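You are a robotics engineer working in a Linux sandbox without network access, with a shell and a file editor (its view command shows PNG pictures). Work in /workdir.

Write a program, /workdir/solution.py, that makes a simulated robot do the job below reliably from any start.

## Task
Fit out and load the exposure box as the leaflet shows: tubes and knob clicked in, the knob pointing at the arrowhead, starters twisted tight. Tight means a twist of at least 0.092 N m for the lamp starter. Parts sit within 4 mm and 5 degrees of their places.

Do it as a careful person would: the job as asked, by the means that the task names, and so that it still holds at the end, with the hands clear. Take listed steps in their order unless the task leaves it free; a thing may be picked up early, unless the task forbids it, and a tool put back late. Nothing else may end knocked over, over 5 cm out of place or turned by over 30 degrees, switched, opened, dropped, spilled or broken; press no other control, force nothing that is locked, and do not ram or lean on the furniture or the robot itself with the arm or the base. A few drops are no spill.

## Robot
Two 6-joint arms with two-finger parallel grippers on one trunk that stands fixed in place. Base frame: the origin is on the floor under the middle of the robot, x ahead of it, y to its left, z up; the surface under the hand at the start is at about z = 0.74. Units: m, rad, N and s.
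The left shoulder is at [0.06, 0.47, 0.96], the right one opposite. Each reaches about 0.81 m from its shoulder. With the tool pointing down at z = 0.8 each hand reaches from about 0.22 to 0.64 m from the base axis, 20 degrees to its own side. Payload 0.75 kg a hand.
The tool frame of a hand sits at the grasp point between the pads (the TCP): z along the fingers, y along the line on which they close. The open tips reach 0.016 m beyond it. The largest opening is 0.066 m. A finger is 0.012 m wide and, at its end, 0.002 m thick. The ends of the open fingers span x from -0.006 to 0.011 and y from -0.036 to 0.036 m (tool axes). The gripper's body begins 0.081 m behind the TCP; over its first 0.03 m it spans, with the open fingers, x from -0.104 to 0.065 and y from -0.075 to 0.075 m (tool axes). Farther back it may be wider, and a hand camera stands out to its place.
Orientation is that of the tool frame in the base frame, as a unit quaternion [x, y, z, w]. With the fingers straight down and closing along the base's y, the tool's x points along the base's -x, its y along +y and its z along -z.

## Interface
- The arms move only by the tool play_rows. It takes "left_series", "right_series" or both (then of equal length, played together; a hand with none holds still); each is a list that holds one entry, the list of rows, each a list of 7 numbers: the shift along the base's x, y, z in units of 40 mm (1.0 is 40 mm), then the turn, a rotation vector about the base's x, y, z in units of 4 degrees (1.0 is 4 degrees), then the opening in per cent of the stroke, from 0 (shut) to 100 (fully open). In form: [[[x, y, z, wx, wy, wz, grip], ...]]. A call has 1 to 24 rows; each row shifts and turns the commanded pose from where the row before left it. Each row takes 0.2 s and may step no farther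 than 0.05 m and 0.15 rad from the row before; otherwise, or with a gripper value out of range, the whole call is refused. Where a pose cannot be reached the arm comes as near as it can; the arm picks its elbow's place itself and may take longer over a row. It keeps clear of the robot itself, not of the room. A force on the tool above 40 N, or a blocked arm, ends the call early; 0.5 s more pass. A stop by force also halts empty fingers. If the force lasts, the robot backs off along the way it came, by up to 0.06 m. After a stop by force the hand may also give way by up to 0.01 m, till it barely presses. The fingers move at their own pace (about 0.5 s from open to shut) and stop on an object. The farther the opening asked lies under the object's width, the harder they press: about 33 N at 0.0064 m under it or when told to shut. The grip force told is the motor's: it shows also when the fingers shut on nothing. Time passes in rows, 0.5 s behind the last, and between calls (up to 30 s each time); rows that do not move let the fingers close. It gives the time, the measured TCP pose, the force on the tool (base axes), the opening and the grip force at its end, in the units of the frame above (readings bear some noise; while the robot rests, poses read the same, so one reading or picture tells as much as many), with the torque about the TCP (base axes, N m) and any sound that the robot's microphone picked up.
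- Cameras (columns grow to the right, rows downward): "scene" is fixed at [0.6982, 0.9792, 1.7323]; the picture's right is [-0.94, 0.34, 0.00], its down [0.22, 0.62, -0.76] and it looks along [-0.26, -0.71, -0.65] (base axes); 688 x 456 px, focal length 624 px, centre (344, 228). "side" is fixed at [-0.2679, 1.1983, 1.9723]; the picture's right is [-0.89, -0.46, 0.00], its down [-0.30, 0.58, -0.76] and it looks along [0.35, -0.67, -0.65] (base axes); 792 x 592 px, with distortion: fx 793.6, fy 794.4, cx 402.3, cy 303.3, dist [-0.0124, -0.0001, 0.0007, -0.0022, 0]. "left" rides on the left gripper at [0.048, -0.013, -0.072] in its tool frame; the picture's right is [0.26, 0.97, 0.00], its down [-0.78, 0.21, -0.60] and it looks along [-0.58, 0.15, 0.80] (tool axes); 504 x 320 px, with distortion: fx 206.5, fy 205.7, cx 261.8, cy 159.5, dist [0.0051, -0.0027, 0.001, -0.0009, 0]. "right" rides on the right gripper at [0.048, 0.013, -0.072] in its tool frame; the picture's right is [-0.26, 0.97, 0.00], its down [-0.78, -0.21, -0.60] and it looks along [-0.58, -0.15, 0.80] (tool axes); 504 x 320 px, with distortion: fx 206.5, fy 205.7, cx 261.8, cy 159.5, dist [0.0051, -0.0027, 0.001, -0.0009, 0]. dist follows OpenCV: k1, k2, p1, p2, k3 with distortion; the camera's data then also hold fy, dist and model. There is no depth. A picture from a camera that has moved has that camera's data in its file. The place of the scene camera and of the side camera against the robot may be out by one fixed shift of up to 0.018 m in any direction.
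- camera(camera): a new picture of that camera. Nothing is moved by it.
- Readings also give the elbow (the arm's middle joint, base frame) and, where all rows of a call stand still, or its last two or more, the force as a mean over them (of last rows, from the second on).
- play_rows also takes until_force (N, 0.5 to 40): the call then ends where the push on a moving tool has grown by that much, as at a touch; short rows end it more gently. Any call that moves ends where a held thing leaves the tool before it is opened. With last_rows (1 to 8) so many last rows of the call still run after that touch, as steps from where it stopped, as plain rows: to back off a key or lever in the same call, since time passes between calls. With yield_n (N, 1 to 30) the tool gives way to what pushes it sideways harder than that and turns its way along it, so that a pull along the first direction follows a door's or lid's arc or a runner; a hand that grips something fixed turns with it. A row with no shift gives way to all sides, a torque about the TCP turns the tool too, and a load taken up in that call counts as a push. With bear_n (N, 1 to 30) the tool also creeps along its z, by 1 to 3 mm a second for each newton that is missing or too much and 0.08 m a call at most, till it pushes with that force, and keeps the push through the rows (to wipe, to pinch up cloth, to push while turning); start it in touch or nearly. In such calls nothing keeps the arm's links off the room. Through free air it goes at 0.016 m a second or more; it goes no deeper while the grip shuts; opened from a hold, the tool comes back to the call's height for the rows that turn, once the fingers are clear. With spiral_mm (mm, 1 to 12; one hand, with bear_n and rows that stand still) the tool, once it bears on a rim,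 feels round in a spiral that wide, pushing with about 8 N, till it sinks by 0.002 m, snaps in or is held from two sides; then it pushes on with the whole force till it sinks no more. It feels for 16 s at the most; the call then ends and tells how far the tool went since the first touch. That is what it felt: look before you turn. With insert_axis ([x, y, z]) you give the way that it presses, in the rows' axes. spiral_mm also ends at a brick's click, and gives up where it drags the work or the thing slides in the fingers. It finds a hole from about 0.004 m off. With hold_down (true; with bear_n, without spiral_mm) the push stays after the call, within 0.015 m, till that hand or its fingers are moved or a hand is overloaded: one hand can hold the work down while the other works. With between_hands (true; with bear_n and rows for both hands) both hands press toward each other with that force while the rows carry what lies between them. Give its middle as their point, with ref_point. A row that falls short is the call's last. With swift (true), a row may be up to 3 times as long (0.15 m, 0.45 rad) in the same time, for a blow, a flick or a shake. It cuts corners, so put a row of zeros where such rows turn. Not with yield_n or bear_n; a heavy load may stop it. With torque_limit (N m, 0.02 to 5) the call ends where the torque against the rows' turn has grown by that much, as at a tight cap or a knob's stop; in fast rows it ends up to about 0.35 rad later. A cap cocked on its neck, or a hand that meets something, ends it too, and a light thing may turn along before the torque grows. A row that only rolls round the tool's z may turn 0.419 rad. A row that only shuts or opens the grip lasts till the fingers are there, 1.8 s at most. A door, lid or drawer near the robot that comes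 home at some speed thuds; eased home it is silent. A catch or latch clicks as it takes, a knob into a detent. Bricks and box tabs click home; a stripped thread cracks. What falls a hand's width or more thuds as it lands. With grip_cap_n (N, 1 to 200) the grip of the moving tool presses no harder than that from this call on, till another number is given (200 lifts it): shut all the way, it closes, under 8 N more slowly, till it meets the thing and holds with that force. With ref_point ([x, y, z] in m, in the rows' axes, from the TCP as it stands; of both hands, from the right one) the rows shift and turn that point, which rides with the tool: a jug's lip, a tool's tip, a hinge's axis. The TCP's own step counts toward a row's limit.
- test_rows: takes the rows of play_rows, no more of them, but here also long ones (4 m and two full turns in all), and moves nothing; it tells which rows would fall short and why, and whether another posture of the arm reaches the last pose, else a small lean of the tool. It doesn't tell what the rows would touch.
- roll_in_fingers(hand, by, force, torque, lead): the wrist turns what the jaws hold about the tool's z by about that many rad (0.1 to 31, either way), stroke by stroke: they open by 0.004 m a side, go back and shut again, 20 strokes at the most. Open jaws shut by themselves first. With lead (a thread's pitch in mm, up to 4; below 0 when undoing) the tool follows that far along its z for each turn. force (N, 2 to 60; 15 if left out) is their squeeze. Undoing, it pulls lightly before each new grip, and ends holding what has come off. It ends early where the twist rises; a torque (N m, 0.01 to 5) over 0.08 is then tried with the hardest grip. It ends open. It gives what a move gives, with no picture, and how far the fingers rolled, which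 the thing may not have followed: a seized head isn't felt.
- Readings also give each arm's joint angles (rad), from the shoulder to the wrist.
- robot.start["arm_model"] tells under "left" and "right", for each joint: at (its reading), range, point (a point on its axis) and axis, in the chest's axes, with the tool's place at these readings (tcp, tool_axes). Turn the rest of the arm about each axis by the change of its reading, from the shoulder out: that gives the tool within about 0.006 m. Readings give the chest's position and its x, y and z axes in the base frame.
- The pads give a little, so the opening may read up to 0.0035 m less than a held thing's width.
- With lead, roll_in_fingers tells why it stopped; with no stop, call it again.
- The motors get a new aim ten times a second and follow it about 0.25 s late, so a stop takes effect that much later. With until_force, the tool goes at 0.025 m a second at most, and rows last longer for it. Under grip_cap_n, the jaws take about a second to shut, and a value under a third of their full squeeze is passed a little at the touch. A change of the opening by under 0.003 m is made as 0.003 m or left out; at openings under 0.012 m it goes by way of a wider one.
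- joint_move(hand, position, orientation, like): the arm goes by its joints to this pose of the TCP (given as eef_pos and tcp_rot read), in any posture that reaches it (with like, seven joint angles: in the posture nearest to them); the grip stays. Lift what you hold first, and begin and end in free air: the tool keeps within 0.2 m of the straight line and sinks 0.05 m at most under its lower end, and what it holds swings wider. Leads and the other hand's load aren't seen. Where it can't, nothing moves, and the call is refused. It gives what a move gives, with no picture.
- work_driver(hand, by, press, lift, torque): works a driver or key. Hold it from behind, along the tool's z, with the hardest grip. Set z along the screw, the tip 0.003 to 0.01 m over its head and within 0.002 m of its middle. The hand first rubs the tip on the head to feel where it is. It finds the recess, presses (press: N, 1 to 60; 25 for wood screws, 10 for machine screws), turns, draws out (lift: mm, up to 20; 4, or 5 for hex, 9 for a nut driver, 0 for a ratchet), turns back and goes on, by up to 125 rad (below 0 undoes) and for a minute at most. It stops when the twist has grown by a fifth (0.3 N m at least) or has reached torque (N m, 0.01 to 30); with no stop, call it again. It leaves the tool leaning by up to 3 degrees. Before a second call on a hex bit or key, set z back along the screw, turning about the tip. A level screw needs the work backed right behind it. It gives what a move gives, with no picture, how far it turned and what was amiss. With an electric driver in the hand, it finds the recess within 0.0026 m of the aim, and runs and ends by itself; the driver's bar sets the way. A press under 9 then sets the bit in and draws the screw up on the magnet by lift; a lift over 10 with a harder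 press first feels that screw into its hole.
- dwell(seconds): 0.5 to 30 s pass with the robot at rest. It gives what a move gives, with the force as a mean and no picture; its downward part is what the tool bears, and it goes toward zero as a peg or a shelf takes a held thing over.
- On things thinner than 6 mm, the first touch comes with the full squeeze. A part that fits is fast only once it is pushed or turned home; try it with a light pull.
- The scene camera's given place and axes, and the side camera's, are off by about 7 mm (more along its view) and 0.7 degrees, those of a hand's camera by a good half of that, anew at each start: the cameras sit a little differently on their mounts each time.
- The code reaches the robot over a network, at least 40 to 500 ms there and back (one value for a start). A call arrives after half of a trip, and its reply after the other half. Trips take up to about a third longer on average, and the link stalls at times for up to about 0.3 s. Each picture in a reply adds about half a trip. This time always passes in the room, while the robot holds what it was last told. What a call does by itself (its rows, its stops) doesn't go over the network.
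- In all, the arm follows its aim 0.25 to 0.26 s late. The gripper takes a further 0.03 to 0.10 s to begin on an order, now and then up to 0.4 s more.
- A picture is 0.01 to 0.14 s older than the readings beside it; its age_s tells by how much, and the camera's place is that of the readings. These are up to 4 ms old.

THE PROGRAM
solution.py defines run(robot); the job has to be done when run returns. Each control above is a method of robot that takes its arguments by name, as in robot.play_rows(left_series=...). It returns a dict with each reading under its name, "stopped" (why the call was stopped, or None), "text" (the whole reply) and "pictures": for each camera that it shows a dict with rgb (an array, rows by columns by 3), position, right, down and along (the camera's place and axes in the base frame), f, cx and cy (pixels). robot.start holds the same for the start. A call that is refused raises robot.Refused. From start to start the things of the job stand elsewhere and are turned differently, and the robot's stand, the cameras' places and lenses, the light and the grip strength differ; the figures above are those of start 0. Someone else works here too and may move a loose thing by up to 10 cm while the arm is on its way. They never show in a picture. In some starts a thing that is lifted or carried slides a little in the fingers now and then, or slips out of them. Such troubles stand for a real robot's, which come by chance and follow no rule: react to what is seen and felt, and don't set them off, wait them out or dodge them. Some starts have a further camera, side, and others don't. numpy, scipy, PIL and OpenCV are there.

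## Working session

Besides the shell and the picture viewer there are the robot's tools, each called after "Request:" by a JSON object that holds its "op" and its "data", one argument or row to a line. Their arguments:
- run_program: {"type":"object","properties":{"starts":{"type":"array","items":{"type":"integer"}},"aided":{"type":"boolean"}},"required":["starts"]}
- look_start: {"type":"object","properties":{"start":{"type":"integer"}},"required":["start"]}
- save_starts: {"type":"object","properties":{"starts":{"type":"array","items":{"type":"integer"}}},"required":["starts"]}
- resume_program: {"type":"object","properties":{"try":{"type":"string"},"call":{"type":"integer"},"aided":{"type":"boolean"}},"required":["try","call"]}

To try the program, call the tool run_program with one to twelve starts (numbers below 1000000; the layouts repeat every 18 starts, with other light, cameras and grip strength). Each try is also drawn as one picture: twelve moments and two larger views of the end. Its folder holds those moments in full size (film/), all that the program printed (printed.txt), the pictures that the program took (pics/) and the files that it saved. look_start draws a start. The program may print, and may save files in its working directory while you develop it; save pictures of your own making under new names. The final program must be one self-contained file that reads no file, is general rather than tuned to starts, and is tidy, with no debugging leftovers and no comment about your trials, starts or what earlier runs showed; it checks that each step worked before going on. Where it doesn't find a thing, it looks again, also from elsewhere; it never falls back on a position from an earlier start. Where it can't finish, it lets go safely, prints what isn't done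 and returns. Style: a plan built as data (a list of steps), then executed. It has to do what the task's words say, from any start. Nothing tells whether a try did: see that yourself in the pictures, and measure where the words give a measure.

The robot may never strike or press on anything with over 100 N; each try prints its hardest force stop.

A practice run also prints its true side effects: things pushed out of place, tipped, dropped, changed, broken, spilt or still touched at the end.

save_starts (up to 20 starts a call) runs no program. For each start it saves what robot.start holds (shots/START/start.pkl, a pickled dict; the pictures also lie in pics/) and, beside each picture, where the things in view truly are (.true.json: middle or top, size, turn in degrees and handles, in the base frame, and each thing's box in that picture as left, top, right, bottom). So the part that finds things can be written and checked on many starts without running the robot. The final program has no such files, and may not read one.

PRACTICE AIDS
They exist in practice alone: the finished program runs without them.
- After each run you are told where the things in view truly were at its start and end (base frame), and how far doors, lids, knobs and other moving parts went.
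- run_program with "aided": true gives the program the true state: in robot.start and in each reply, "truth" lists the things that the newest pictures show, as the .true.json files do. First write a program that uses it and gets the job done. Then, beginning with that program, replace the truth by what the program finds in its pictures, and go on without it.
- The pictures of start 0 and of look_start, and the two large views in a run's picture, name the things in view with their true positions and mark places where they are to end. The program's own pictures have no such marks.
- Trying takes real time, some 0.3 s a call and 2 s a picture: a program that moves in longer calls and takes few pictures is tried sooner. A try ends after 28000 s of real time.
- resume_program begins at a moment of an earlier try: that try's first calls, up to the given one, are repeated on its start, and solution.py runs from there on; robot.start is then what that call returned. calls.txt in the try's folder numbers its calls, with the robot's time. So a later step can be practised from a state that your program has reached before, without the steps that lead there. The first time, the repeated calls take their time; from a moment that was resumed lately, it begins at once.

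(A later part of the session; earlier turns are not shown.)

```bash
cd /workdir; cat src/30* src/40*
```

```text
# ---------------------------------------------------------------------------------------------------------------
# Vision
# ---------------------------------------------------------------------------------------------------------------

# Mean and spread of log(red / green), log(blue / green) and log(green).
HUES = {
    'teal': ((-0.37, 0.08, 4.35), (0.13, 0.07, 0.65)),
    'table': ((0.17, -0.22, 4.75), (0.055, 0.06, 0.5)),
    'white': ((0.01, -0.055, 5.25), (0.06, 0.055, 0.35)),
    'grey': ((-0.02, -0.06, 4.65), (0.08, 0.07, 0.3)),
    'olive': ((0.01, -0.165, 4.65), (0.035, 0.035, 0.3)),
    'dark': ((0.0, -0.05, 3.7), (0.1, 0.09, 0.4)),
    'wood': ((0.2, -0.43, 4.9), (0.07, 0.1, 0.6)),
    'brown': ((0.43, -0.42, 4.5), (0.09, 0.14, 0.6)),
    'red': ((1.0, -0.16, 4.2), (0.24, 0.09, 0.7)),
    'pink': ((0.66, 0.31, 4.5), (0.19, 0.11, 0.7)),
    'lilac': ((0.04, 0.19, 5.1), (0.06, 0.07, 0.6)),
    'green': ((-0.6, -0.38, 4.7), (0.27, 0.16, 0.7)),
}
FINGER_HUE = (0.005, -0.08, 3.5)
BLENDS = {
    'metal': {'white': 1, 'grey': 1},
    'steel': {'metal': 1, 'olive': 1},
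    'paper': {'steel': 1},
    'plastic': {'steel': 1},
    'pane': {'olive': 1, 'grey': 0.7, 'lilac': 0.7, 'white': 0.6, 'teal': 0.6, 'dark': 0.6},
    'mirror': {'table': 0.5, 'metal': 0.5, 'dark': 0.5, 'brown': 0.5, 'wood': 0.5, 'olive': 0.3},
    'black': {'dark': 1, 'grey': 1, 'olive': 0.5},
    'hole': {'red': 1, 'dark': 1, 'steel': 1},
    'ply': {'wood': 1, 'table': 0.5},
}


def sample(image, pixels):
    grid = np.asarray(pixels, np.float32)
    if grid.ndim == 2:
        return sample(image, grid[:, None])[:, 0]
    return cv2.remap(image, grid[..., 0], grid[..., 1], cv2.INTER_LINEAR, borderMode=cv2.BORDER_CONSTANT)


class View:
    """An undistorted picture, the pose of its camera and a mask of what the hand leaves free."""

    def __init__(self, picture, pose, cast=np.zeros(3)):
        self.pose, self.cast, self.joints = pose, cast, None
        self.focal = np.array([picture['f'], picture.get('fy', picture['f'])])
        self.centre = np.array([picture['cx'], picture['cy']])
        self.size = np.array(picture['rgb'].shape[1::-1])
        matrix = np.array([[self.focal[0], 0, self.centre[0]], [0, self.focal[1], self.centre[1]], [0, 0, 1]])
        maps = cv2.initUndistortRectifyMap(matrix, np.array(picture.get('dist', np.zeros(5)), float), None, matrix,
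                                           tuple(self.size), cv2.CV_32FC1)
        self.rgb = cv2.remap(picture['rgb'].astype(np.float32), *maps, cv2.INTER_CUBIC, None, cv2.BORDER_REPLICATE)
        self.smooth = cv2.GaussianBlur(self.rgb, (0, 0), 0.6) / 210
        self.free = np.zeros(self.rgb.shape[:2], np.float32)
        self.free[2:-2, 2:-2] = 1

    def features(self):
        red, green, blue = cv2.split(np.log(np.maximum(cv2.GaussianBlur(self.rgb, (0, 0), 0.8), 0) + 4))
        return red - green, blue - green, green

    def own_cast(self):
        """How far the hues are off in this picture: roughly by the grey fingers, then by the table if it shows."""
        features = np.stack(self.features(), -1)[::4, ::4]
        cast = np.median(features[(self.free[::4, ::4] < 0.5) & (features[..., 2] < 4.4)], 0) - FINGER_HUE
        for window in 0.09, 0.07, 0.07:
            offsets = features - HUES['table'][0]
            table = (np.abs(offsets - cast) < (window, window, 0.6)).all(-1)
            if table.mean() > 0.1:
                cast = np.median(offsets[table], 0)
        return cast

    @lru_cache(maxsize=2)
    def hues(self):
        features = [feature - float(offset) for feature, offset in zip(self.features(), self.cast)]
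        odds = {name: np.exp(-0.5 * sum(((f - m) / s) ** 2 for f, m, s in zip(features, *hue)))
                for name, hue in HUES.items()}
        total = sum(odds.values()) + 0.005
        return {name: value / total for name, value in odds.items()}

    @lru_cache(maxsize=30)
    def colour(self, name):
        """For each pixel, the chance that it has this colour."""
        if name in BLENDS:
            return sum(share * self.colour(part) for part, share in BLENDS[name].items())
        return self.hues()[name]

    def pixels(self, local):
        return local[..., :2] / np.maximum(local[..., 2:], 1.0) * self.focal + self.centre

    def project(self, points):
        return self.pixels(transform(inverse(self.pose), points))

    def rays(self, pixels):
        return np.c_[(pixels - self.centre) / self.focal, np.ones(len(pixels))]

    def on_level(self, pixels, height):
        """Where the pixels' rays meet a level plane."""
        rays = self.rays(pixels) @ self.pose[:3, :3].T
        return place(self.pose) + rays * ((height - self.pose[Z, 3]) / np.minimum(rays[:, 2:], -1e-3))

    def cover(self, local, margin=3):
        """Masks the convex hull of points in the camera's frame."""
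        hull = cv2.convexHull(np.clip(self.pixels(local), -4000, 4000).astype(np.int32))
        cv2.fillConvexPoly(self.free, hull, 0)
        cv2.polylines(self.free, [hull], True, 0, 2 * margin)

    def hidden(self, local, others):
        """Which of these points in the camera's frame lie behind one of the other things."""
        hidden = np.zeros(len(local), bool)
        for other in others:
            to_other = inverse(other.pose) @ self.pose
            middle, towards = transform(inverse(to_other), [other.shape.middle])[0], unit(local)
            near = np.flatnonzero(norm(np.cross(towards, middle)) < other.shape.radius)
            if len(near):
                depths = other.shape.cast(place(to_other), towards[near] @ to_other[:3, :3].T)[0]
                hidden[near] |= depths < norm(local[near]) - 2
        return hidden


def visible_edges(view, shape, pose, others):
    """The shape's edge points that show in the picture, their normals there and the colours on both sides."""
    to_camera = inverse(view.pose) @ pose
    eye = place(inverse(to_camera))
    points, tangents = shape.edges(eye)
    local = transform(to_camera, points)
    keep = (local[:, Z] > 15) & (sample(view.free, view.pixels(local)) > 0.9)
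    keep[keep] = ~view.hidden(local[keep], others)
    points, local, pixels = points[keep], local[keep], view.pixels(local[keep])
    normals = unit(view.pixels(local + 0.1 * tangents[keep] @ to_camera[:3, :3].T) - pixels) @ [[0, 1], [-1, 0]]
    (depth_a, colour_a, face_a), (depth_b, colour_b, face_b) = (
        shape.cast(eye, view.rays(pixels + side * normals) @ to_camera[:3, :3]) for side in (-0.15, 0.15))
    keep = ((np.abs(np.minimum(depth_a, depth_b) - local[:, Z]) < 2.5)
            & ((colour_a != colour_b) | (face_a != face_b) | (np.abs(depth_a - depth_b) > 3)))
    return points[keep], pixels[keep], normals[keep], colour_a[keep], colour_b[keep]


def nearest_edges(view, pixels, normals, before, after, reach):
    """Seeks along each normal for a step between the two colours; gives its pixel and a weight."""
    steps = np.arange(-reach - 2, reach + 2.1, 0.5)
    lines = pixels[:, None] + steps[:, None] * normals[:, None]
    profile = sum(sample(view.smooth, lines + side * normals[:, None, ::-1] * (1, -1)) for side in (-1, 0, 1)) / 3
    slope, steps = norm(profile[:, 5:-3] - profile[:, 3:-5]), steps[4:-4]
    free = sample(view.free, lines)
    trust = free[:, :-8] * free[:, 8:]
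    for name in {*before, *after} - {'none'}:
        chance = sample(view.colour(name), lines)
        ahead, behind = chance[:, :-8], chance[:, 8:]
        for own, other, here, there in (before, after, ahead, behind), (after, before, behind, ahead):
            trust[own == name] *= 0.1 + here[own == name]
            outline = (own == name) & (other == 'none')
            trust[outline] *= 1.1 - there[outline]
    peak = (slope >= np.roll(slope, 1, 1)) & (slope >= np.roll(slope, -1, 1))
    peak[:, [0, -1]] = False
    merit = peak * np.minimum(slope, 0.1) ** 0.7 * trust * np.exp(-(steps / reach) ** 2)
    rows, best = np.arange(len(pixels)), np.clip(merit.argmax(1), 1, len(steps) - 2)
    left, top, right = (slope[rows, best + k] for k in (-1, 0, 1))
    offset = steps[best] + np.clip(0.25 * (left - right) / np.minimum(left - 2 * top + right, -1e-6), -0.5, 0.5)
    weight = np.minimum(top / 0.04, 1) * np.minimum(trust[rows, best], 1) * peak[rows, best]
    return pixels + offset[:, None] * normals, weight * ((before != after) | (reach < 5))


def edge_slopes(view, points, normals, frame):
    """How many pixels each edge point moves along its normal as its thing shifts and turns in the frame."""
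    local, to_frame = transform(inverse(view.pose), points), inverse(frame)
    pull = normals * view.focal / local[:, 2:]
    pull = np.c_[pull, -(pull * local[:, :2]).sum(1) / local[:, Z]] @ (to_frame @ view.pose)[:3, :3].T
    return np.c_[pull, np.cross(transform(to_frame, points), pull)]


def adjust(view, points, goals, normals, weights, pose, prior, reach):
    """Moves a pose so that its points fall on the edges. The prior is (pose, frame, spread in that frame)."""
    expected, frame, spread = prior
    to_frame, stiffness = inverse(frame), np.diag(1 / np.asarray(spread, float) ** 2)
    for stage in range(5):
        placed = transform(pose, points)
        misses, slopes = ((goals - view.project(placed)) * normals).sum(1), edge_slopes(view, placed, normals, frame)
        scale = max(0.6, reach / (3 + stage))
        weighted = slopes.T * weights / (1 + (misses / scale) ** 2) ** 2 / (2 * scale) ** 2
        drift = to_vector(to_frame @ pose @ inverse(expected) @ frame)
        step = np.linalg.solve(weighted @ slopes + stiffness, weighted @ misses - stiffness @ drift)
        pose = frame @ from_vector(step) @ to_frame @ pose
    return pose, np.abs(misses)


def fit(view, shape, pose, spread, frame=None, others=(), reaches=(8, 5, 3, 2.5)):
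    """Fits the shape's edges to the picture; gives the pose and how well each of its visible edge points was met."""
    prior = pose, shift(*transform(pose, [shape.middle])[0]) if frame is None else frame, spread
    for reach in reaches:
        points, pixels, normals, before, after = visible_edges(view, shape, pose, others)
        if len(points) < 15:
            return prior[0], np.zeros(1)
        goals, weights = nearest_edges(view, pixels, normals, before, after, reach)
        pose, misses = adjust(view, points, goals, normals, weights, pose, prior, reach)
    return pose, weights * (misses < 1)


def agreement(view, shape, pose, offsets=np.zeros((1, 3)), others=(), grid=24):
    """How well the picture has the shape's colours (-1 to 1, 0 where unseen), for each offset of the pose.

    Also gives the share of the shape that is in sight.
    """
    to_camera = inverse(view.pose) @ pose
    local = transform(to_camera, shape.points[::3])
    outline = np.clip(view.pixels(local), -0.5 * view.size, 1.5 * view.size)
    low, high = outline.min(0), outline.max(0)
    border = 0.12 * (high - low) + 2
    pixels = np.stack(np.meshgrid(*np.linspace(low - border, high + border, grid).T), -1).reshape(-1, 2)
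    rays = view.rays(pixels)
    depths, colours, _ = shape.cast(place(inverse(to_camera)), rays @ to_camera[:3, :3])
    hit = colours != 'none'
    if hit.sum() < 8:
        return np.zeros(len(offsets)), 0.0
    fringe = cv2.dilate(hit.reshape(grid, grid).astype(np.uint8), np.ones((3, 3))).ravel() > hit
    points = rays * np.where(hit, depths, np.median(depths[hit]))[:, None]
    used = hit | fringe
    points, colours = points[used], colours[used]
    moved = view.pixels(points + (offsets @ view.pose[:3, :3])[:, None])
    seen = sample(view.free, moved) * ~view.hidden(points, others)
    names, counts = np.unique(colours[colours != 'none'], return_counts=True)
    outside, total = colours == 'none', 0
    stray = np.zeros(seen[:, outside].shape)
    for name, count in zip(names, counts):
        chance = sample(view.colour(name), moved)
        total = total + ((2 * chance - 1) * seen)[:, colours == name].mean(1) * count ** 0.5
        stray = np.maximum(stray, chance[:, outside] * (count > 0.25 * counts.max()))
    around = ((1 - 2 * stray) * seen[:, outside]).sum(1) / max(outside.sum(), 1)
    return 0.7 * total / (counts ** 0.5).sum() + 0.3 * around, seen[len(offsets) // 2, ~outside].mean()


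def best_match(view, shape, poses, reach, count=7, others=()):
    """Slides each pose over its level within the reach; gives the best agreement and its pose."""
    offsets = np.array([(x, y, 0) for x, y in product(np.linspace(-reach, reach, count), repeat=2)])
    scores = np.array([agreement(view, shape, pose, offsets, others)[0] for pose in poses])
    which, where = np.unravel_index(scores.argmax(), scores.shape)
    return scores.max(), shift(*offsets[where]) @ poses[which]


def blobs(view, colour, height, areas, mask=1):
    """Middles of the patches of a colour whose area on that level lies in a range."""
    patches = cv2.morphologyEx((view.colour(colour) * view.free * mask > 0.5).astype(np.uint8), cv2.MORPH_CLOSE,
                               np.ones((3, 3)))
    count, labels, stats, _ = cv2.connectedComponentsWithStats(patches)
    found = []
    for label in np.flatnonzero(stats[1:, cv2.CC_STAT_AREA] >= 8) + 1:
        pixels = np.argwhere(labels == label)[:, ::-1].astype(float)
        points = view.on_level(pixels, height)
        depths = (points - place(view.pose)) @ view.pose[:3, Z]
        area = depths ** 3 / view.focal.prod() / abs(view.pose[Z, 3] - height)
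        if areas[0] < area.sum() < areas[1] and depths.min() < 700:
            found.append(area @ points / area.sum())
    return found


def fit_fingers(view, gap, prior):
    """Fits the fingers' edges; gives the tool's pose in the frame that the view's pose is in."""
    lines = [(FINGER_TIP[0], FINGER_WAIST[0], np.linspace(0.06, 0.8, 14), -1),
             (FINGER_TIP[1], FINGER_WAIST[1], np.linspace(0.08, 0.95, 14), 1),
             (FINGER_TIP[0], FINGER_TIP[1], np.linspace(0.3, 0.7, 3), 1)]
    points, ahead = (np.vstack([on_finger(start + np.outer(run + lead * sense * side, end - start), gap, side)
                                for side in (-1, 1) for start, end, run, sense in lines]) for lead in (0, 0.01))
    light = np.log(view.smooth.mean(2) + 0.1)

    def outline(pose):
        pixels = view.project(transform(pose, points))
        return pixels, unit(view.project(transform(pose, ahead)) - pixels) @ [[0, 1], [-1, 0]]

    across, along = np.linspace(-15, 15, 25), np.linspace(-30, 30, 25)
    poses = combine(view.pose @ shift(*np.meshgrid(across, across, along)), inverse(view.pose) @ prior[0])
    pixels, normals = outline(poses)
    inside, outside = (sample(light, pixels + side * normals) for side in (-3, 3))
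    pose = poses[(np.clip(outside - inside, -0.2, 0.4) * (inside < np.log(0.6))).mean(1).argmax()]
    for reach in (6, 4, 3, 2):
        pixels, normals = outline(pose)
        steps = np.arange(-reach - 1, reach + 1.1, 0.25)
        profile = sample(light, pixels[:, None] + steps[:, None] * normals[:, None])
        slope = (profile[:, 4:] - profile[:, :-4]) * (profile[:, :-4] < np.log(0.6))
        best = slope.argmax(1)
        weights = np.clip(slope.max(1) / 0.1, 0, 1) * (best > 0) * (best < slope.shape[1] - 1)
        goals = pixels + steps[2:-2][best, None] * normals
        pose, misses = adjust(view, points, goals, normals, 4 * weights, pose, prior, reach)
    return pose, (weights * (misses < 0.8)).mean()
# ---------------------------------------------------------------------------------------------------------------
# One arm with its hand and camera
# ---------------------------------------------------------------------------------------------------------------

FULL_GAP = 66.0
ENCODER_STEP = 0.00153
STIFFNESS = np.array([155, 280, 320, 40, 125, 15]) * 1000.0
FRICTION = np.array([2, 8.5, 2.5, 1.5, 3.5, 3.3]) / 1000
WEIGHTS = {'hand': 17.0, 'glass': 4.4, 'screen': 1.0, 'pad': 1.2, 'weight': 2.2}
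NO_PUSH = np.zeros(3)


class Failure(Exception):
    """The job can't go on."""


class Setback(Failure):
    """A step went wrong in a way that another attempt may mend."""


class Arm:
    """Moves the true tool frame, making up for the joints' zero errors and friction."""

    def __init__(self, robot, side):
        self.robot, self.side = robot, side
        self.outward = 1 if side == 'left' else -1
        self.mirror = np.array([-1, 1, 1, -1, 1, -1]) if side == 'left' else np.ones(6)
        shoulder = np.add(robot.start['chest position'], robot.start['arm_model'][side]['point'][1])
        self.told_base = self.base = shift(*(1000 * shoulder - TABLE_HEIGHT * UP))
        self.zero, self.sightings = np.zeros(6), []
        self.held, self.grasp, self.source, self.clicked = None, None, None, False
        self.read(robot.start)
        self.aim, self.opening = self.joints, self.gap
        picture = robot.start['pictures'][side]
        camera = shift(*(1000 * np.array(picture['position']) - TABLE_HEIGHT * UP))
        camera[:3, :3] = Rotation.from_matrix(np.c_[picture['right'], picture['down'], picture['along']]).as_matrix()
        self.told_mount = self.mount = inverse(self.pose()) @ camera
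        self.mounts, self.casts = [], []

    def read(self, reply):
        self.joints = np.delete(reply[f'{self.side}_joint angles'], 2) * self.mirror
        self.gap = 1000 * reply[f'{self.side}_finger_gap']
        self.force = np.array(reply[f'{self.side}_contact_force'])
        self.torque = np.array(reply[f'{self.side}_wrist_torque'])
        for sound in re.findall('snap|pop', ' '.join(re.findall('^heard.*', reply.get('text', ''), re.MULTILINE))):
            self.clicked = sound == 'snap'
        return reply

    def pose(self, joints=None):
        return self.base @ forward((self.joints if joints is None else joints) + self.zero)

    def solve(self, pose):
        return backward(inverse(self.base) @ pose) - self.zero

    def command(self, aims, **options):
        """Plays rows through the given joint commands."""
        rows, last = [], self.aim
        for aim in aims:
            step = difference(forward(aim), forward(last))
            count = int(max(norm(step[:3]) / 44, norm(step[3:]) / 0.135)) + 1
            poses = forward(np.linspace(last, aim, count + 1))
            steps = difference(poses[1:], poses[:-1]) / np.repeat([40, 4 * DEG], 3)
            rows += [[*step.tolist(), 100 * min(self.opening / FULL_GAP, 1)] for step in steps]
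            last = aim
        self.aim = last
        for first in range(0, len(rows), 24):
            reply = self.read(self.robot.play_rows(**{f'{self.side}_series': [rows[first:first + 24]]}, **options))
            if reply['stopped'] or 'out of reach' in reply['text']:
                self.aim = self.joints
                break
        return reply

    def leads(self, joints, ways, push):
        """How far the commands must lead joints that move these ways (1, 0, -1) while the tool pushes."""
        slopes = jacobian(joints + self.zero)
        burdens = [(WEIGHTS['hand'], -130 * UP)]
        if self.held:
            burdens.append((WEIGHTS.get(self.held.kind, 0), place(self.held.pose)))
        sag = sum(weight * (slopes[Z] + np.cross(slopes[3:].T, self.pose(joints)[:3, :3] @ point)[:, Z])
                  for weight, point in burdens) / STIFFNESS
        load = push @ slopes[:3] / STIFFNESS
        ways = np.where(np.abs(load) > FRICTION, np.sign(load), ways)
        return sag + load + ways * (FRICTION + 0.37 * np.abs(sag + load))

    def drive(self, path, push=NO_PUSH, touching=False, **options):
        """Leads the joints along a path, a row for each entry. In free air it learns where the command stands."""
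        last, ways, aims = self.joints, np.zeros(6), []
        for share, joints in zip(np.arange(1, len(path) + 1) / len(path), path):
            moving = np.abs(joints - last) > 0.65 * ENCODER_STEP
            ways, last = np.where(moving, np.sign(joints - last), ways), np.where(moving, joints, last)
            aims.append(last + self.leads(last, ways, share * push))
        reply = self.command(aims + aims[-1:], **options)
        if not (touching or push.any() or reply['stopped']):
            miss = difference(forward(self.joints), forward(last))
            self.aim = self.aim + (self.joints - last) * 0.7 / max(1, norm(miss[:3]) / 15, norm(miss[3:]) / 0.05)
        return reply

    def glide(self, pose, pace=12.0, **options):
        """Moves the tool in a straight line, by pace mm a row."""
        start = self.pose()
        change = difference(pose, start)
        count = int(max(norm(change[:3]) / pace, norm(change[3:]) / 0.1)) + 1
        poses = np.array([displaced(start, change * share) for share in np.arange(1, count + 1) / count])
        return self.drive(self.solve(poses), **options)

    def nudge(self, step, point):
        """Shifts a point of the tool's frame by a short step, with the wrist's joints alone."""
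        slopes = jacobian(self.joints + self.zero)
        slopes[:3] += np.cross(slopes[3:].T, self.pose()[:3, :3] @ point).T
        weights = np.array([1, 1, 1, 25, 25, 100])
        change = np.linalg.lstsq(weights[:, None] * slopes[:, 3:], weights * step, rcond=0.02)[0]
        self.drive([self.joints + np.r_[0, 0, 0, change]])

    def settle(self, pose, point=np.zeros(3), tolerance=0.8):
        """Brings a point of the tool's frame to its place in the pose, or right above it if it rests on something."""
        for attempt in range(6):
            error = difference(pose @ shift(*point), self.pose() @ shift(*point))
            if attempt and error[Z] < 0:
                pose, error[Z] = shift(z=-error[Z]) @ pose, 0
            if norm(error[:3]) > 3.5 or norm(error[3:]) > 0.03:
                self.glide(pose)
            elif norm(error[[0, 1, 5]] * (1, 1, 70)) > tolerance:
                self.nudge(error * (1, 1, 0, 1, 1, 1), point)
            else:
                break

    def relax(self):
        """Stops pushing."""
        self.glide(self.pose(), touching=True)

    def grip(self, opening, **options):
        self.opening = opening
        return self.command([self.aim], **options)

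    def view(self):
        picture = self.robot.camera(camera=self.side)['pictures'][self.side]
        view = View(picture, self.pose() @ self.mount)
        view.joints = self.joints
        if len(self.mounts) < 14 and self.gap > FULL_GAP - 3:
            self.measure_mount(view)
        to_camera = inverse(self.mount)
        for side, part in product((-1, 1), (np.vstack([FINGER_TIP, FINGER_WAIST, FINGER_ROOT]), KNUCKLE)):
            view.cover(transform(to_camera, on_finger(part, self.gap, side)))
        if len(self.casts) < 18:
            self.casts.append(view.own_cast())
        view.cast = np.median(self.casts, 0)
        return view

    def measure_mount(self, view):
        """Finds how the camera sits on the hand from where the fingers show."""
        view.pose = self.told_mount
        tool, share = fit_fingers(view, self.gap, (np.eye(4), self.told_mount, (6, 6, 12, 0.01, 0.01, 0.01)))
        self.mounts.append((share, difference(inverse(tool) @ self.told_mount, self.told_mount)))
        best = sorted(self.mounts, key=lambda mount: -mount[0])[:len(self.mounts) // 3 + 1]
        self.mount = displaced(self.told_mount, np.median([error for _, error in best], 0))
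        view.pose = self.pose() @ self.mount
```

```bash
cd /workdir; cat src/50* src/60*
```

```text
# ---------------------------------------------------------------------------------------------------------------
# What is known of the room
# ---------------------------------------------------------------------------------------------------------------


@dataclass
class Looks:
    """How a kind of thing is found: by a patch of one colour, and by the ways in which it can rest."""
    count: int
    colour: str
    patch: tuple
    areas: tuple
    reach: float
    enough: float
    rests: np.ndarray


def headings(rest, count, span=2 * np.pi):
    return turn(Z, np.arange(count) * span / count) @ rest


LOOKS = {
    'box': Looks(1, 'teal', (0, 0, 45), (8000, 90000), 70, 0.3, headings(shift(), 24)),
    'tube': Looks(3, 'lilac', (0, 0, 0), (500, 3200), 15, 0.42, headings(shift(z=9) @ LYING, 24, np.pi)),
    'starter': Looks(3, 'green', (0, 0, 9), (25, 500), 8, 0.38,
                     np.vstack([headings(shift(z=10.5) @ LYING, 16), [shift(z=18), shift(z=18) @ DOWN]])),
    'knob': Looks(1, 'black', (0, 0, 12), (350, 1600), 6, 0.46, headings(shift(), 18)),
    'glass': Looks(1, 'dark', SUN, (150, 800), 4, 0.3, headings(shift(), 48)),
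    'screen': Looks(1, 'pink', (0, 0, 3), (2500, 16000), 30, 0.3, headings(shift(), 18, np.pi)),
    'pad': Looks(1, 'brown', (0, 0, 45), (250, 2600), 15, 0.18, headings(shift(), 18, np.pi)),
    'weight': Looks(2, 'red', (0, 0, 15), (700, 3200), 9, 0.42, headings(shift(), 1)),
}
LEVELS = (0, FLOOR_Z, 25, PANEL_Z, 51, 64, 74)
PARTS = [kind for kind in LOOKS if kind != 'box']
GRID = np.stack(np.meshgrid(np.arange(150, 800, 5.0), np.arange(-700, 700, 5.0), 0.0, indexing='ij'), -1)[:, :, 0]


def by_the_sun(view, poses):
    """Of these poses of the glass, the one whose sun lies on the dark disc in the picture; None if none does."""
    inner, outer = (view.project(transform(poses, SUN + place(turn(Z, circle(40)) @ shift(SUN_RADIUS + margin))))
                    for margin in (-0.8, 0.8))
    light = np.log(view.smooth.mean(2) + 0.05)
    scores = (np.clip(sample(light, outer) - sample(light, inner), -0.2, 0.2) * sample(view.free, outer)).mean(1)
    good = poses[scores > scores.max() - 0.01]
    return good[norm(place(good) - place(good).mean(0)).argmin()] if scores.max() > 0.12 else None


def line_angle(view, pose):
    """By how much the knob's line, which is lighter than both its flanks, is turned from the x axis of this pose."""
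    along, across = np.linspace(2.5, 12, 20), np.arange(-50, 51) / 10
    strip = np.stack(np.meshgrid(along, across, 16.8, indexing='ij'), -1).reshape(-1, 3)
    light, angle = np.log(view.smooth.mean(2) + 0.05), 0.0
    for angles in circle(60), np.zeros(1), np.zeros(1):
        profiles = sample(light, view.project(transform(pose @ turn(Z, angle + angles), strip)))
        profiles = profiles.reshape(len(angles), len(along), -1)
        slopes = profiles[..., 12:] - profiles[..., :-12]
        rising, falling = slopes[..., :-32], -slopes[..., 32:]
        best = np.minimum(rising, falling).mean(1).max(1).argmax()
        middles = across[22:-22][(rising + falling)[best].argmax(1)]
        good = np.abs(middles - np.polyval(np.polyfit(along, middles, 1), along)).argsort()[:17]
        angle += angles[best] + np.arctan(np.polyfit(along[good], middles[good], 1)[0])
    return angle


def scored_fit(view, kind, pose, spread, frame=None, others=(), reaches=(6, 4, 3, 2.5)):
    """Fits a thing that is at about this pose; gives the pose, a score up to 1 and the share in sight."""
    pose, met = fit(view, SHAPES[kind], pose, spread, frame, others, reaches)
    if kind == 'glass':
        slides = shift(*np.meshgrid(np.arange(-10, 10, 0.5), np.arange(-20, 20, 0.5)))
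        if (found := by_the_sun(view, combine(pose @ HALF_TURNS, slides))) is not None:
            pose, met = fit(view, SHAPES[kind], found, spread, frame, others, reaches[-2:])
    if kind == 'knob':
        pose = pose @ turn(Z, line_angle(view, pose))
    score, seen = agreement(view, SHAPES[kind], pose, others=others)
    return pose, 0.6 * score[0] / max(seen, 0.3) + 0.4 * met.mean(), seen


def on_the_table(kind, pose):
    """The pose laid flat on the table, if it is near that. A tube may as well lie on its low rest."""
    axis = pose[:3, Z]
    flat = UP * np.sign(axis[Z]) if abs(axis[Z]) > 0.7 else unit(axis * (1, 1, 0))
    level = displaced(pose, np.r_[0, 0, 0, np.cross(axis, flat)])
    bottom = transform(level, SHAPES[kind].points)[:, Z].min()
    return shift(z=2.3 * (kind == 'tube') - bottom) @ level if bottom < FLOOR_Z - 1.5 else pose


def refine(view, kind, pose, others):
    """The scored fit of a thing that rests on a level."""
    close = norm(place(pose) - place(view.pose)) < 220
    spread = (8, 8, 3.0 if kind == 'tube' else 1.5 if close else 0.2, 0.007, 0.007, 0.15)
    return scored_fit(view, kind, on_the_table(kind, pose), spread, others=others)


def search(view, kind, seed, others=(), level=0.0):
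    """Like refine, for a thing of which only the place of its patch is known."""
    looks, shape = LOOKS[kind], SHAPES[kind]
    patches = transform(looks.rests, [looks.patch])[:, 0]
    pixel = view.project([seed])
    spots = np.array([view.on_level(pixel, level + height)[0] for height in patches[:, Z]])
    matches = [best_match(view, shape, [pose], looks.reach, 9, others)
               for pose in shift(*(spots - patches).T) @ looks.rests]
    found = [(np.eye(4), -1.0, 0.0)]
    for score, pose in sorted(matches, key=lambda match: -match[0])[:4]:
        if score > 0.05:
            for angle, reach in (5 * DEG, looks.reach / 4), (1.5 * DEG, looks.reach / 12):
                poses = [displaced(pose, [0, 0, 0, 0, 0, angle * k]) for k in (0, -1, 1)]
                pose = best_match(view, shape, poses, reach, 7, others)[1]
            found.append(refine(view, kind, pose, others))
    return max(found, key=lambda result: result[1])


def patches_of(view, kind, level=0.0):
    looks = LOOKS[kind]
    seeds = blobs(view, looks.colour, level + transform(looks.rests[0], [looks.patch])[0, Z], looks.areas)
    return [seed for seed in seeds if (GRID[0, 0] < seed)[:2].all() and (seed < GRID[-1, -1] + (150, 0, 0))[:2].all()]


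def doubt_of(view, thing):
    """Grows with the distance and the slant at which the thing is seen."""
    ray = place(view.pose) - thing.middle
    return norm(ray) / max(unit(ray)[Z], 0.1)


class Room:
    def __init__(self):
        self.things = [Thing('stand', np.eye(4), True)]
        self.bare, self.covered = np.zeros((2, *GRID.shape[:2]))
        self.lost, self.misses = {}, []

    def all(self, kind):
        return [thing for thing in self.things if thing.kind == kind]

    def loose(self, kind=None):
        return [thing for thing in self.things if not thing.fitted and kind in (None, thing.kind)]

    def missing(self):
        return [kind for kind in PARTS if len(self.all(kind)) < LOOKS[kind].count]

    @property
    def box(self):
        return self.all('box')[0]

    def besides(self, *things):
        return [thing for thing in self.things if thing not in things]

    def clearance(self, points, radii=0.0, ignore=(), table=True):
        """The least room, up to 30 mm, around each set of spheres."""
        flat, radii = points.reshape(-1, 3), np.broadcast_to(radii, points.shape[:-1]).ravel()
        room = np.minimum(flat[:, Z] - radii, 30) if table else np.full(len(flat), 30.0)
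        for thing in self.besides(*ignore):
            corners = transform(thing.pose, thing.shape.corners)
            near = np.flatnonzero(flat[:, Z] - radii - corners[:, Z].max() < room)
            outside = np.maximum(corners.min(0) - flat[near], flat[near] - corners.max(0)).max(1) - radii[near]
            near = near[outside < room[near]]
            for part in np.array_split(near, len(near) // 20000 + 1) if len(near) else ():
                local = transform(inverse(thing.pose), flat[part])
                room[part] = np.minimum(room[part], thing.shape.distance(local) - radii[part])
        return room.reshape(points.shape[:-1]).min(-1)

    def note_table(self, view):
        local = transform(inverse(view.pose), GRID)
        for votes, colour in (self.bare, 'table'), (self.covered, 'wood'):
            chance = cv2.medianBlur(view.colour(colour) * view.free, 5)
            votes += (sample(chance, view.pixels(local)) > 0.5) & (local[..., Z] > 50) & (norm(local) < 600)

    def open_table(self):
        """The cells of the grid that lie well within what was seen of the table's top."""
        rim = cv2.morphologyEx((self.bare > 2 * self.covered + 1).astype(np.uint8), cv2.MORPH_CLOSE, np.ones((7, 7)))
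        return cv2.erode(rim, np.ones((3, 3)), borderValue=0) > 0

    def on_open_table(self, points):
        cells = np.clip(np.rint((points - GRID[0, 0])[..., :2] / 5).astype(int), 0, np.array(self.bare.shape) - 1)
        return self.open_table()[cells[..., X], cells[..., Y]]

    def ground(self, point):
        """The height of the table, or of the highest fitted thing, at a point."""
        depths = [thing.shape.cast(transform(inverse(thing.pose), [(*point[:2], 200)])[0], -thing.pose[Z:3, :3])[0][0]
                  for thing in self.things if thing.fitted]
        return max(0, 200 - min(depths))

    def taken(self, point, margin):
        """Whether the point lies in a fitted thing, or within the outer measures of a loose one."""
        for thing in self.things:
            local = transform(inverse(thing.pose), [point])
            outside = np.abs(local - thing.shape.middle) - np.ptp(thing.shape.corners, axis=0) / 2
            if (thing.shape.distance(local)[0] if thing.fitted else outside.max()) < margin:
                return True
        return False

    def recheck(self, view, thing, wanted):
        """Corrects the pose of a loose thing that shows well, or forgets it if it has gone."""
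        others, doubt = self.besides(thing), doubt_of(view, thing)
        if doubt > min(max(thing.doubt, 280), 700):
            return
        if agreement(view, thing.shape, thing.pose, others=others)[1] < (0.1 if wanted else 0.8):
            return
        results = [refine(view, thing.kind, pose, others)
                   for pose in (thing.pose, best_match(view, thing.shape, [thing.pose], 12, 13, others)[1])]
        pose, score, _ = max(results, key=lambda result: result[1])
        if score > LOOKS[thing.kind].enough:
            thing.pose, thing.doubt = pose, doubt
        else:
            self.things.remove(thing)

    def discover(self, view, kind, level):
        """Adds the things of a kind that rest on a level and are not yet known."""
        fixed = [thing for thing in self.things if thing.fitted]
        for seed in patches_of(view, kind, level):
            local = transform(inverse(view.pose), [seed])
            if (view.hidden(local, fixed) | view.hidden(2 * local, self.all(kind)))[0] or self.taken(seed, 2):
                continue
            if level and abs(self.ground(seed) - level) > 8:
                continue
            pose, score, seen = search(view, kind, seed, fixed, level)
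            thing = Thing(kind, pose)
            thing.doubt = doubt_of(view, thing) / seen ** 2 if seen > 0.6 else np.inf
            if score > LOOKS[kind].enough and thing.doubt < 900 and not self.taken(thing.middle, 3 if level else 7):
                self.things.append(thing)

    def update(self, view, kinds=PARTS, wanted=None):
        self.note_table(view)
        for thing in self.loose():
            self.recheck(view, thing, thing is wanted)
        for kind, level in product(kinds, LEVELS):
            if not level or kind in self.lost and kind in self.missing():
                self.discover(view, kind, level)
# ---------------------------------------------------------------------------------------------------------------
# Moving through free air and looking
# ---------------------------------------------------------------------------------------------------------------

PARKED = np.array([0.0, -0.35, 1.95, 0.0, 1.5, 0.0])
SIGHT_LINE = unit(np.array([0.0, -0.36, 1.0]))


def moving_spheres(arm):
    """The hand and what it holds, in the tool frame."""
    centres, radii = hand_spheres(arm.gap)
    if arm.held:
        points = transform(arm.held.pose, arm.held.shape.points[::max(1, len(arm.held.shape.points) // 120)])
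        centres, radii = np.vstack([centres, points]), np.r_[radii, np.zeros(len(points))]
    return centres, radii


def raised(arm, joints, height):
    """The joints with the shoulder lifted until the tool is about that high."""
    tool = place(arm.pose(joints))
    angle = max(0.0, height - tool[Z]) / norm(tool[:2] - place(arm.base)[:2])
    return np.clip(joints + angle * np.array([0, -1, 0, 0, np.cos(joints[3]), 0]), JOINT_LOW - 0.1, JOINT_HIGH + 0.05)


def rows_through(corners, pace):
    """Joints for each row of a move through the corners that starts and ends gently."""
    fine = np.vstack([np.linspace(a, b, 30) for a, b in zip(corners, corners[1:])])
    poses = forward(fine)
    steps = difference(poses[1:], poses[:-1])
    efforts = norm(steps[:, :3]) / pace, norm(steps[:, 3:]) / 0.125, np.abs(np.diff(fine[:, 2])) / 0.125
    effort = np.r_[0, np.cumsum(np.max(efforts, 0) + 1e-9)]
    speeds = np.ones(int(effort[-1]) + 3)
    speeds[[1, -2]], speeds[[0, -1]] = 0.7, 0.35
    marks = np.cumsum(speeds) / speeds.sum() * effort[-1]
    return np.stack([np.interp(marks, effort, column) for column in fine.T], -1)


def clear_way(arm, room, joints):
    """The corners of the lowest way to the joints that is clear."""
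    centres, radii = moving_spheres(arm)
    ends = room.clearance(transform(arm.pose(np.array([arm.joints, joints])), centres), radii)
    ways = []
    for height in range(0, 400, 30):
        corners = [arm.joints, raised(arm, arm.joints, height), raised(arm, joints, height), joints]
        poses = arm.pose(rows_through(corners, 10.0))
        gone = norm(place(poses)[:, None] - place(poses[[0, -1]]))
        needed = np.minimum((ends - 4 + gone / 6).min(1), 20)
        ways.append(((room.clearance(transform(poses, centres), radii) - needed).min(), corners))
        if ways[-1][0] >= 0:
            break
    spare, corners = max(ways, key=lambda way: way[0])
    if spare < -15:
        raise Setback('there is no clear way for the arm')
    return corners


def travel(arm, room, joints):
    """Goes to the joints. Friction alone can stop a stretched arm, so after a stop it goes on, slowly, once."""
    for pace in 28.0 if arm.held else 38.0, 12.0:
        if not (stopped := arm.drive(rows_through(clear_way(arm, room, joints), pace))['stopped']):
            return
    raise Setback(f'the arm was stopped on its way ({stopped})')


def is_parked(arm):
    return np.abs(arm.joints - PARKED).max() < 0.1


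def make_way(arms, room, worker=None):
    """Parks the arms that have nothing to do."""
    for arm in arms:
        if arm is not worker and not is_parked(arm):
            travel(arm, room, PARKED)


def handiest(arms, room, point):
    """The arm that is best placed to look at a point; the other is parked."""
    arm = min(arms, key=lambda arm: norm(point - place(arm.base)) - 250 * (not is_parked(arm)))
    make_way(arms, room, arm)
    return arm


def look(arm, room, point, distance, heading=None, steepness=1.0, floor=0.0):
    """Takes a picture of a point from above, if asked with the picture's top toward a heading."""
    slants = np.vstack([[np.eye(4)]] + [turn(Z, circle(10)) @ turn(Y, slant * DEG) @ turn(Z, -circle(10))
                                        for slant in (12, 24, 36, 48)])
    rays = combine(slants, turn(Z, circle(24)) @ DOWN)
    cameras = shift(*point) @ rays @ shift(z=-distance) @ turn(X, np.arcsin(SIGHT_LINE[Y]))
    tools = cameras @ inverse(arm.mount)
    joints = arm.solve(tools)
    cost = steepness * (angle_between(rays[:, :3, Z], -UP) / 0.4) ** 2 + 0.3 * norm(joints - arm.joints)
    if heading is not None:
        cost += 4 * angle_between(-cameras[:, :2, Y], np.array([np.cos(heading), np.sin(heading)]))
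    usable = np.flatnonzero((joint_margin(joints) > 0.05) & (place(tools)[:, Z] > floor))
    centres, radii = moving_spheres(arm)
    for index in usable[cost[usable].argsort()]:
        if room.clearance(transform(tools[index], centres), radii) >= 22:
            travel(arm, room, joints[index])
            return arm.view()
    return None
```

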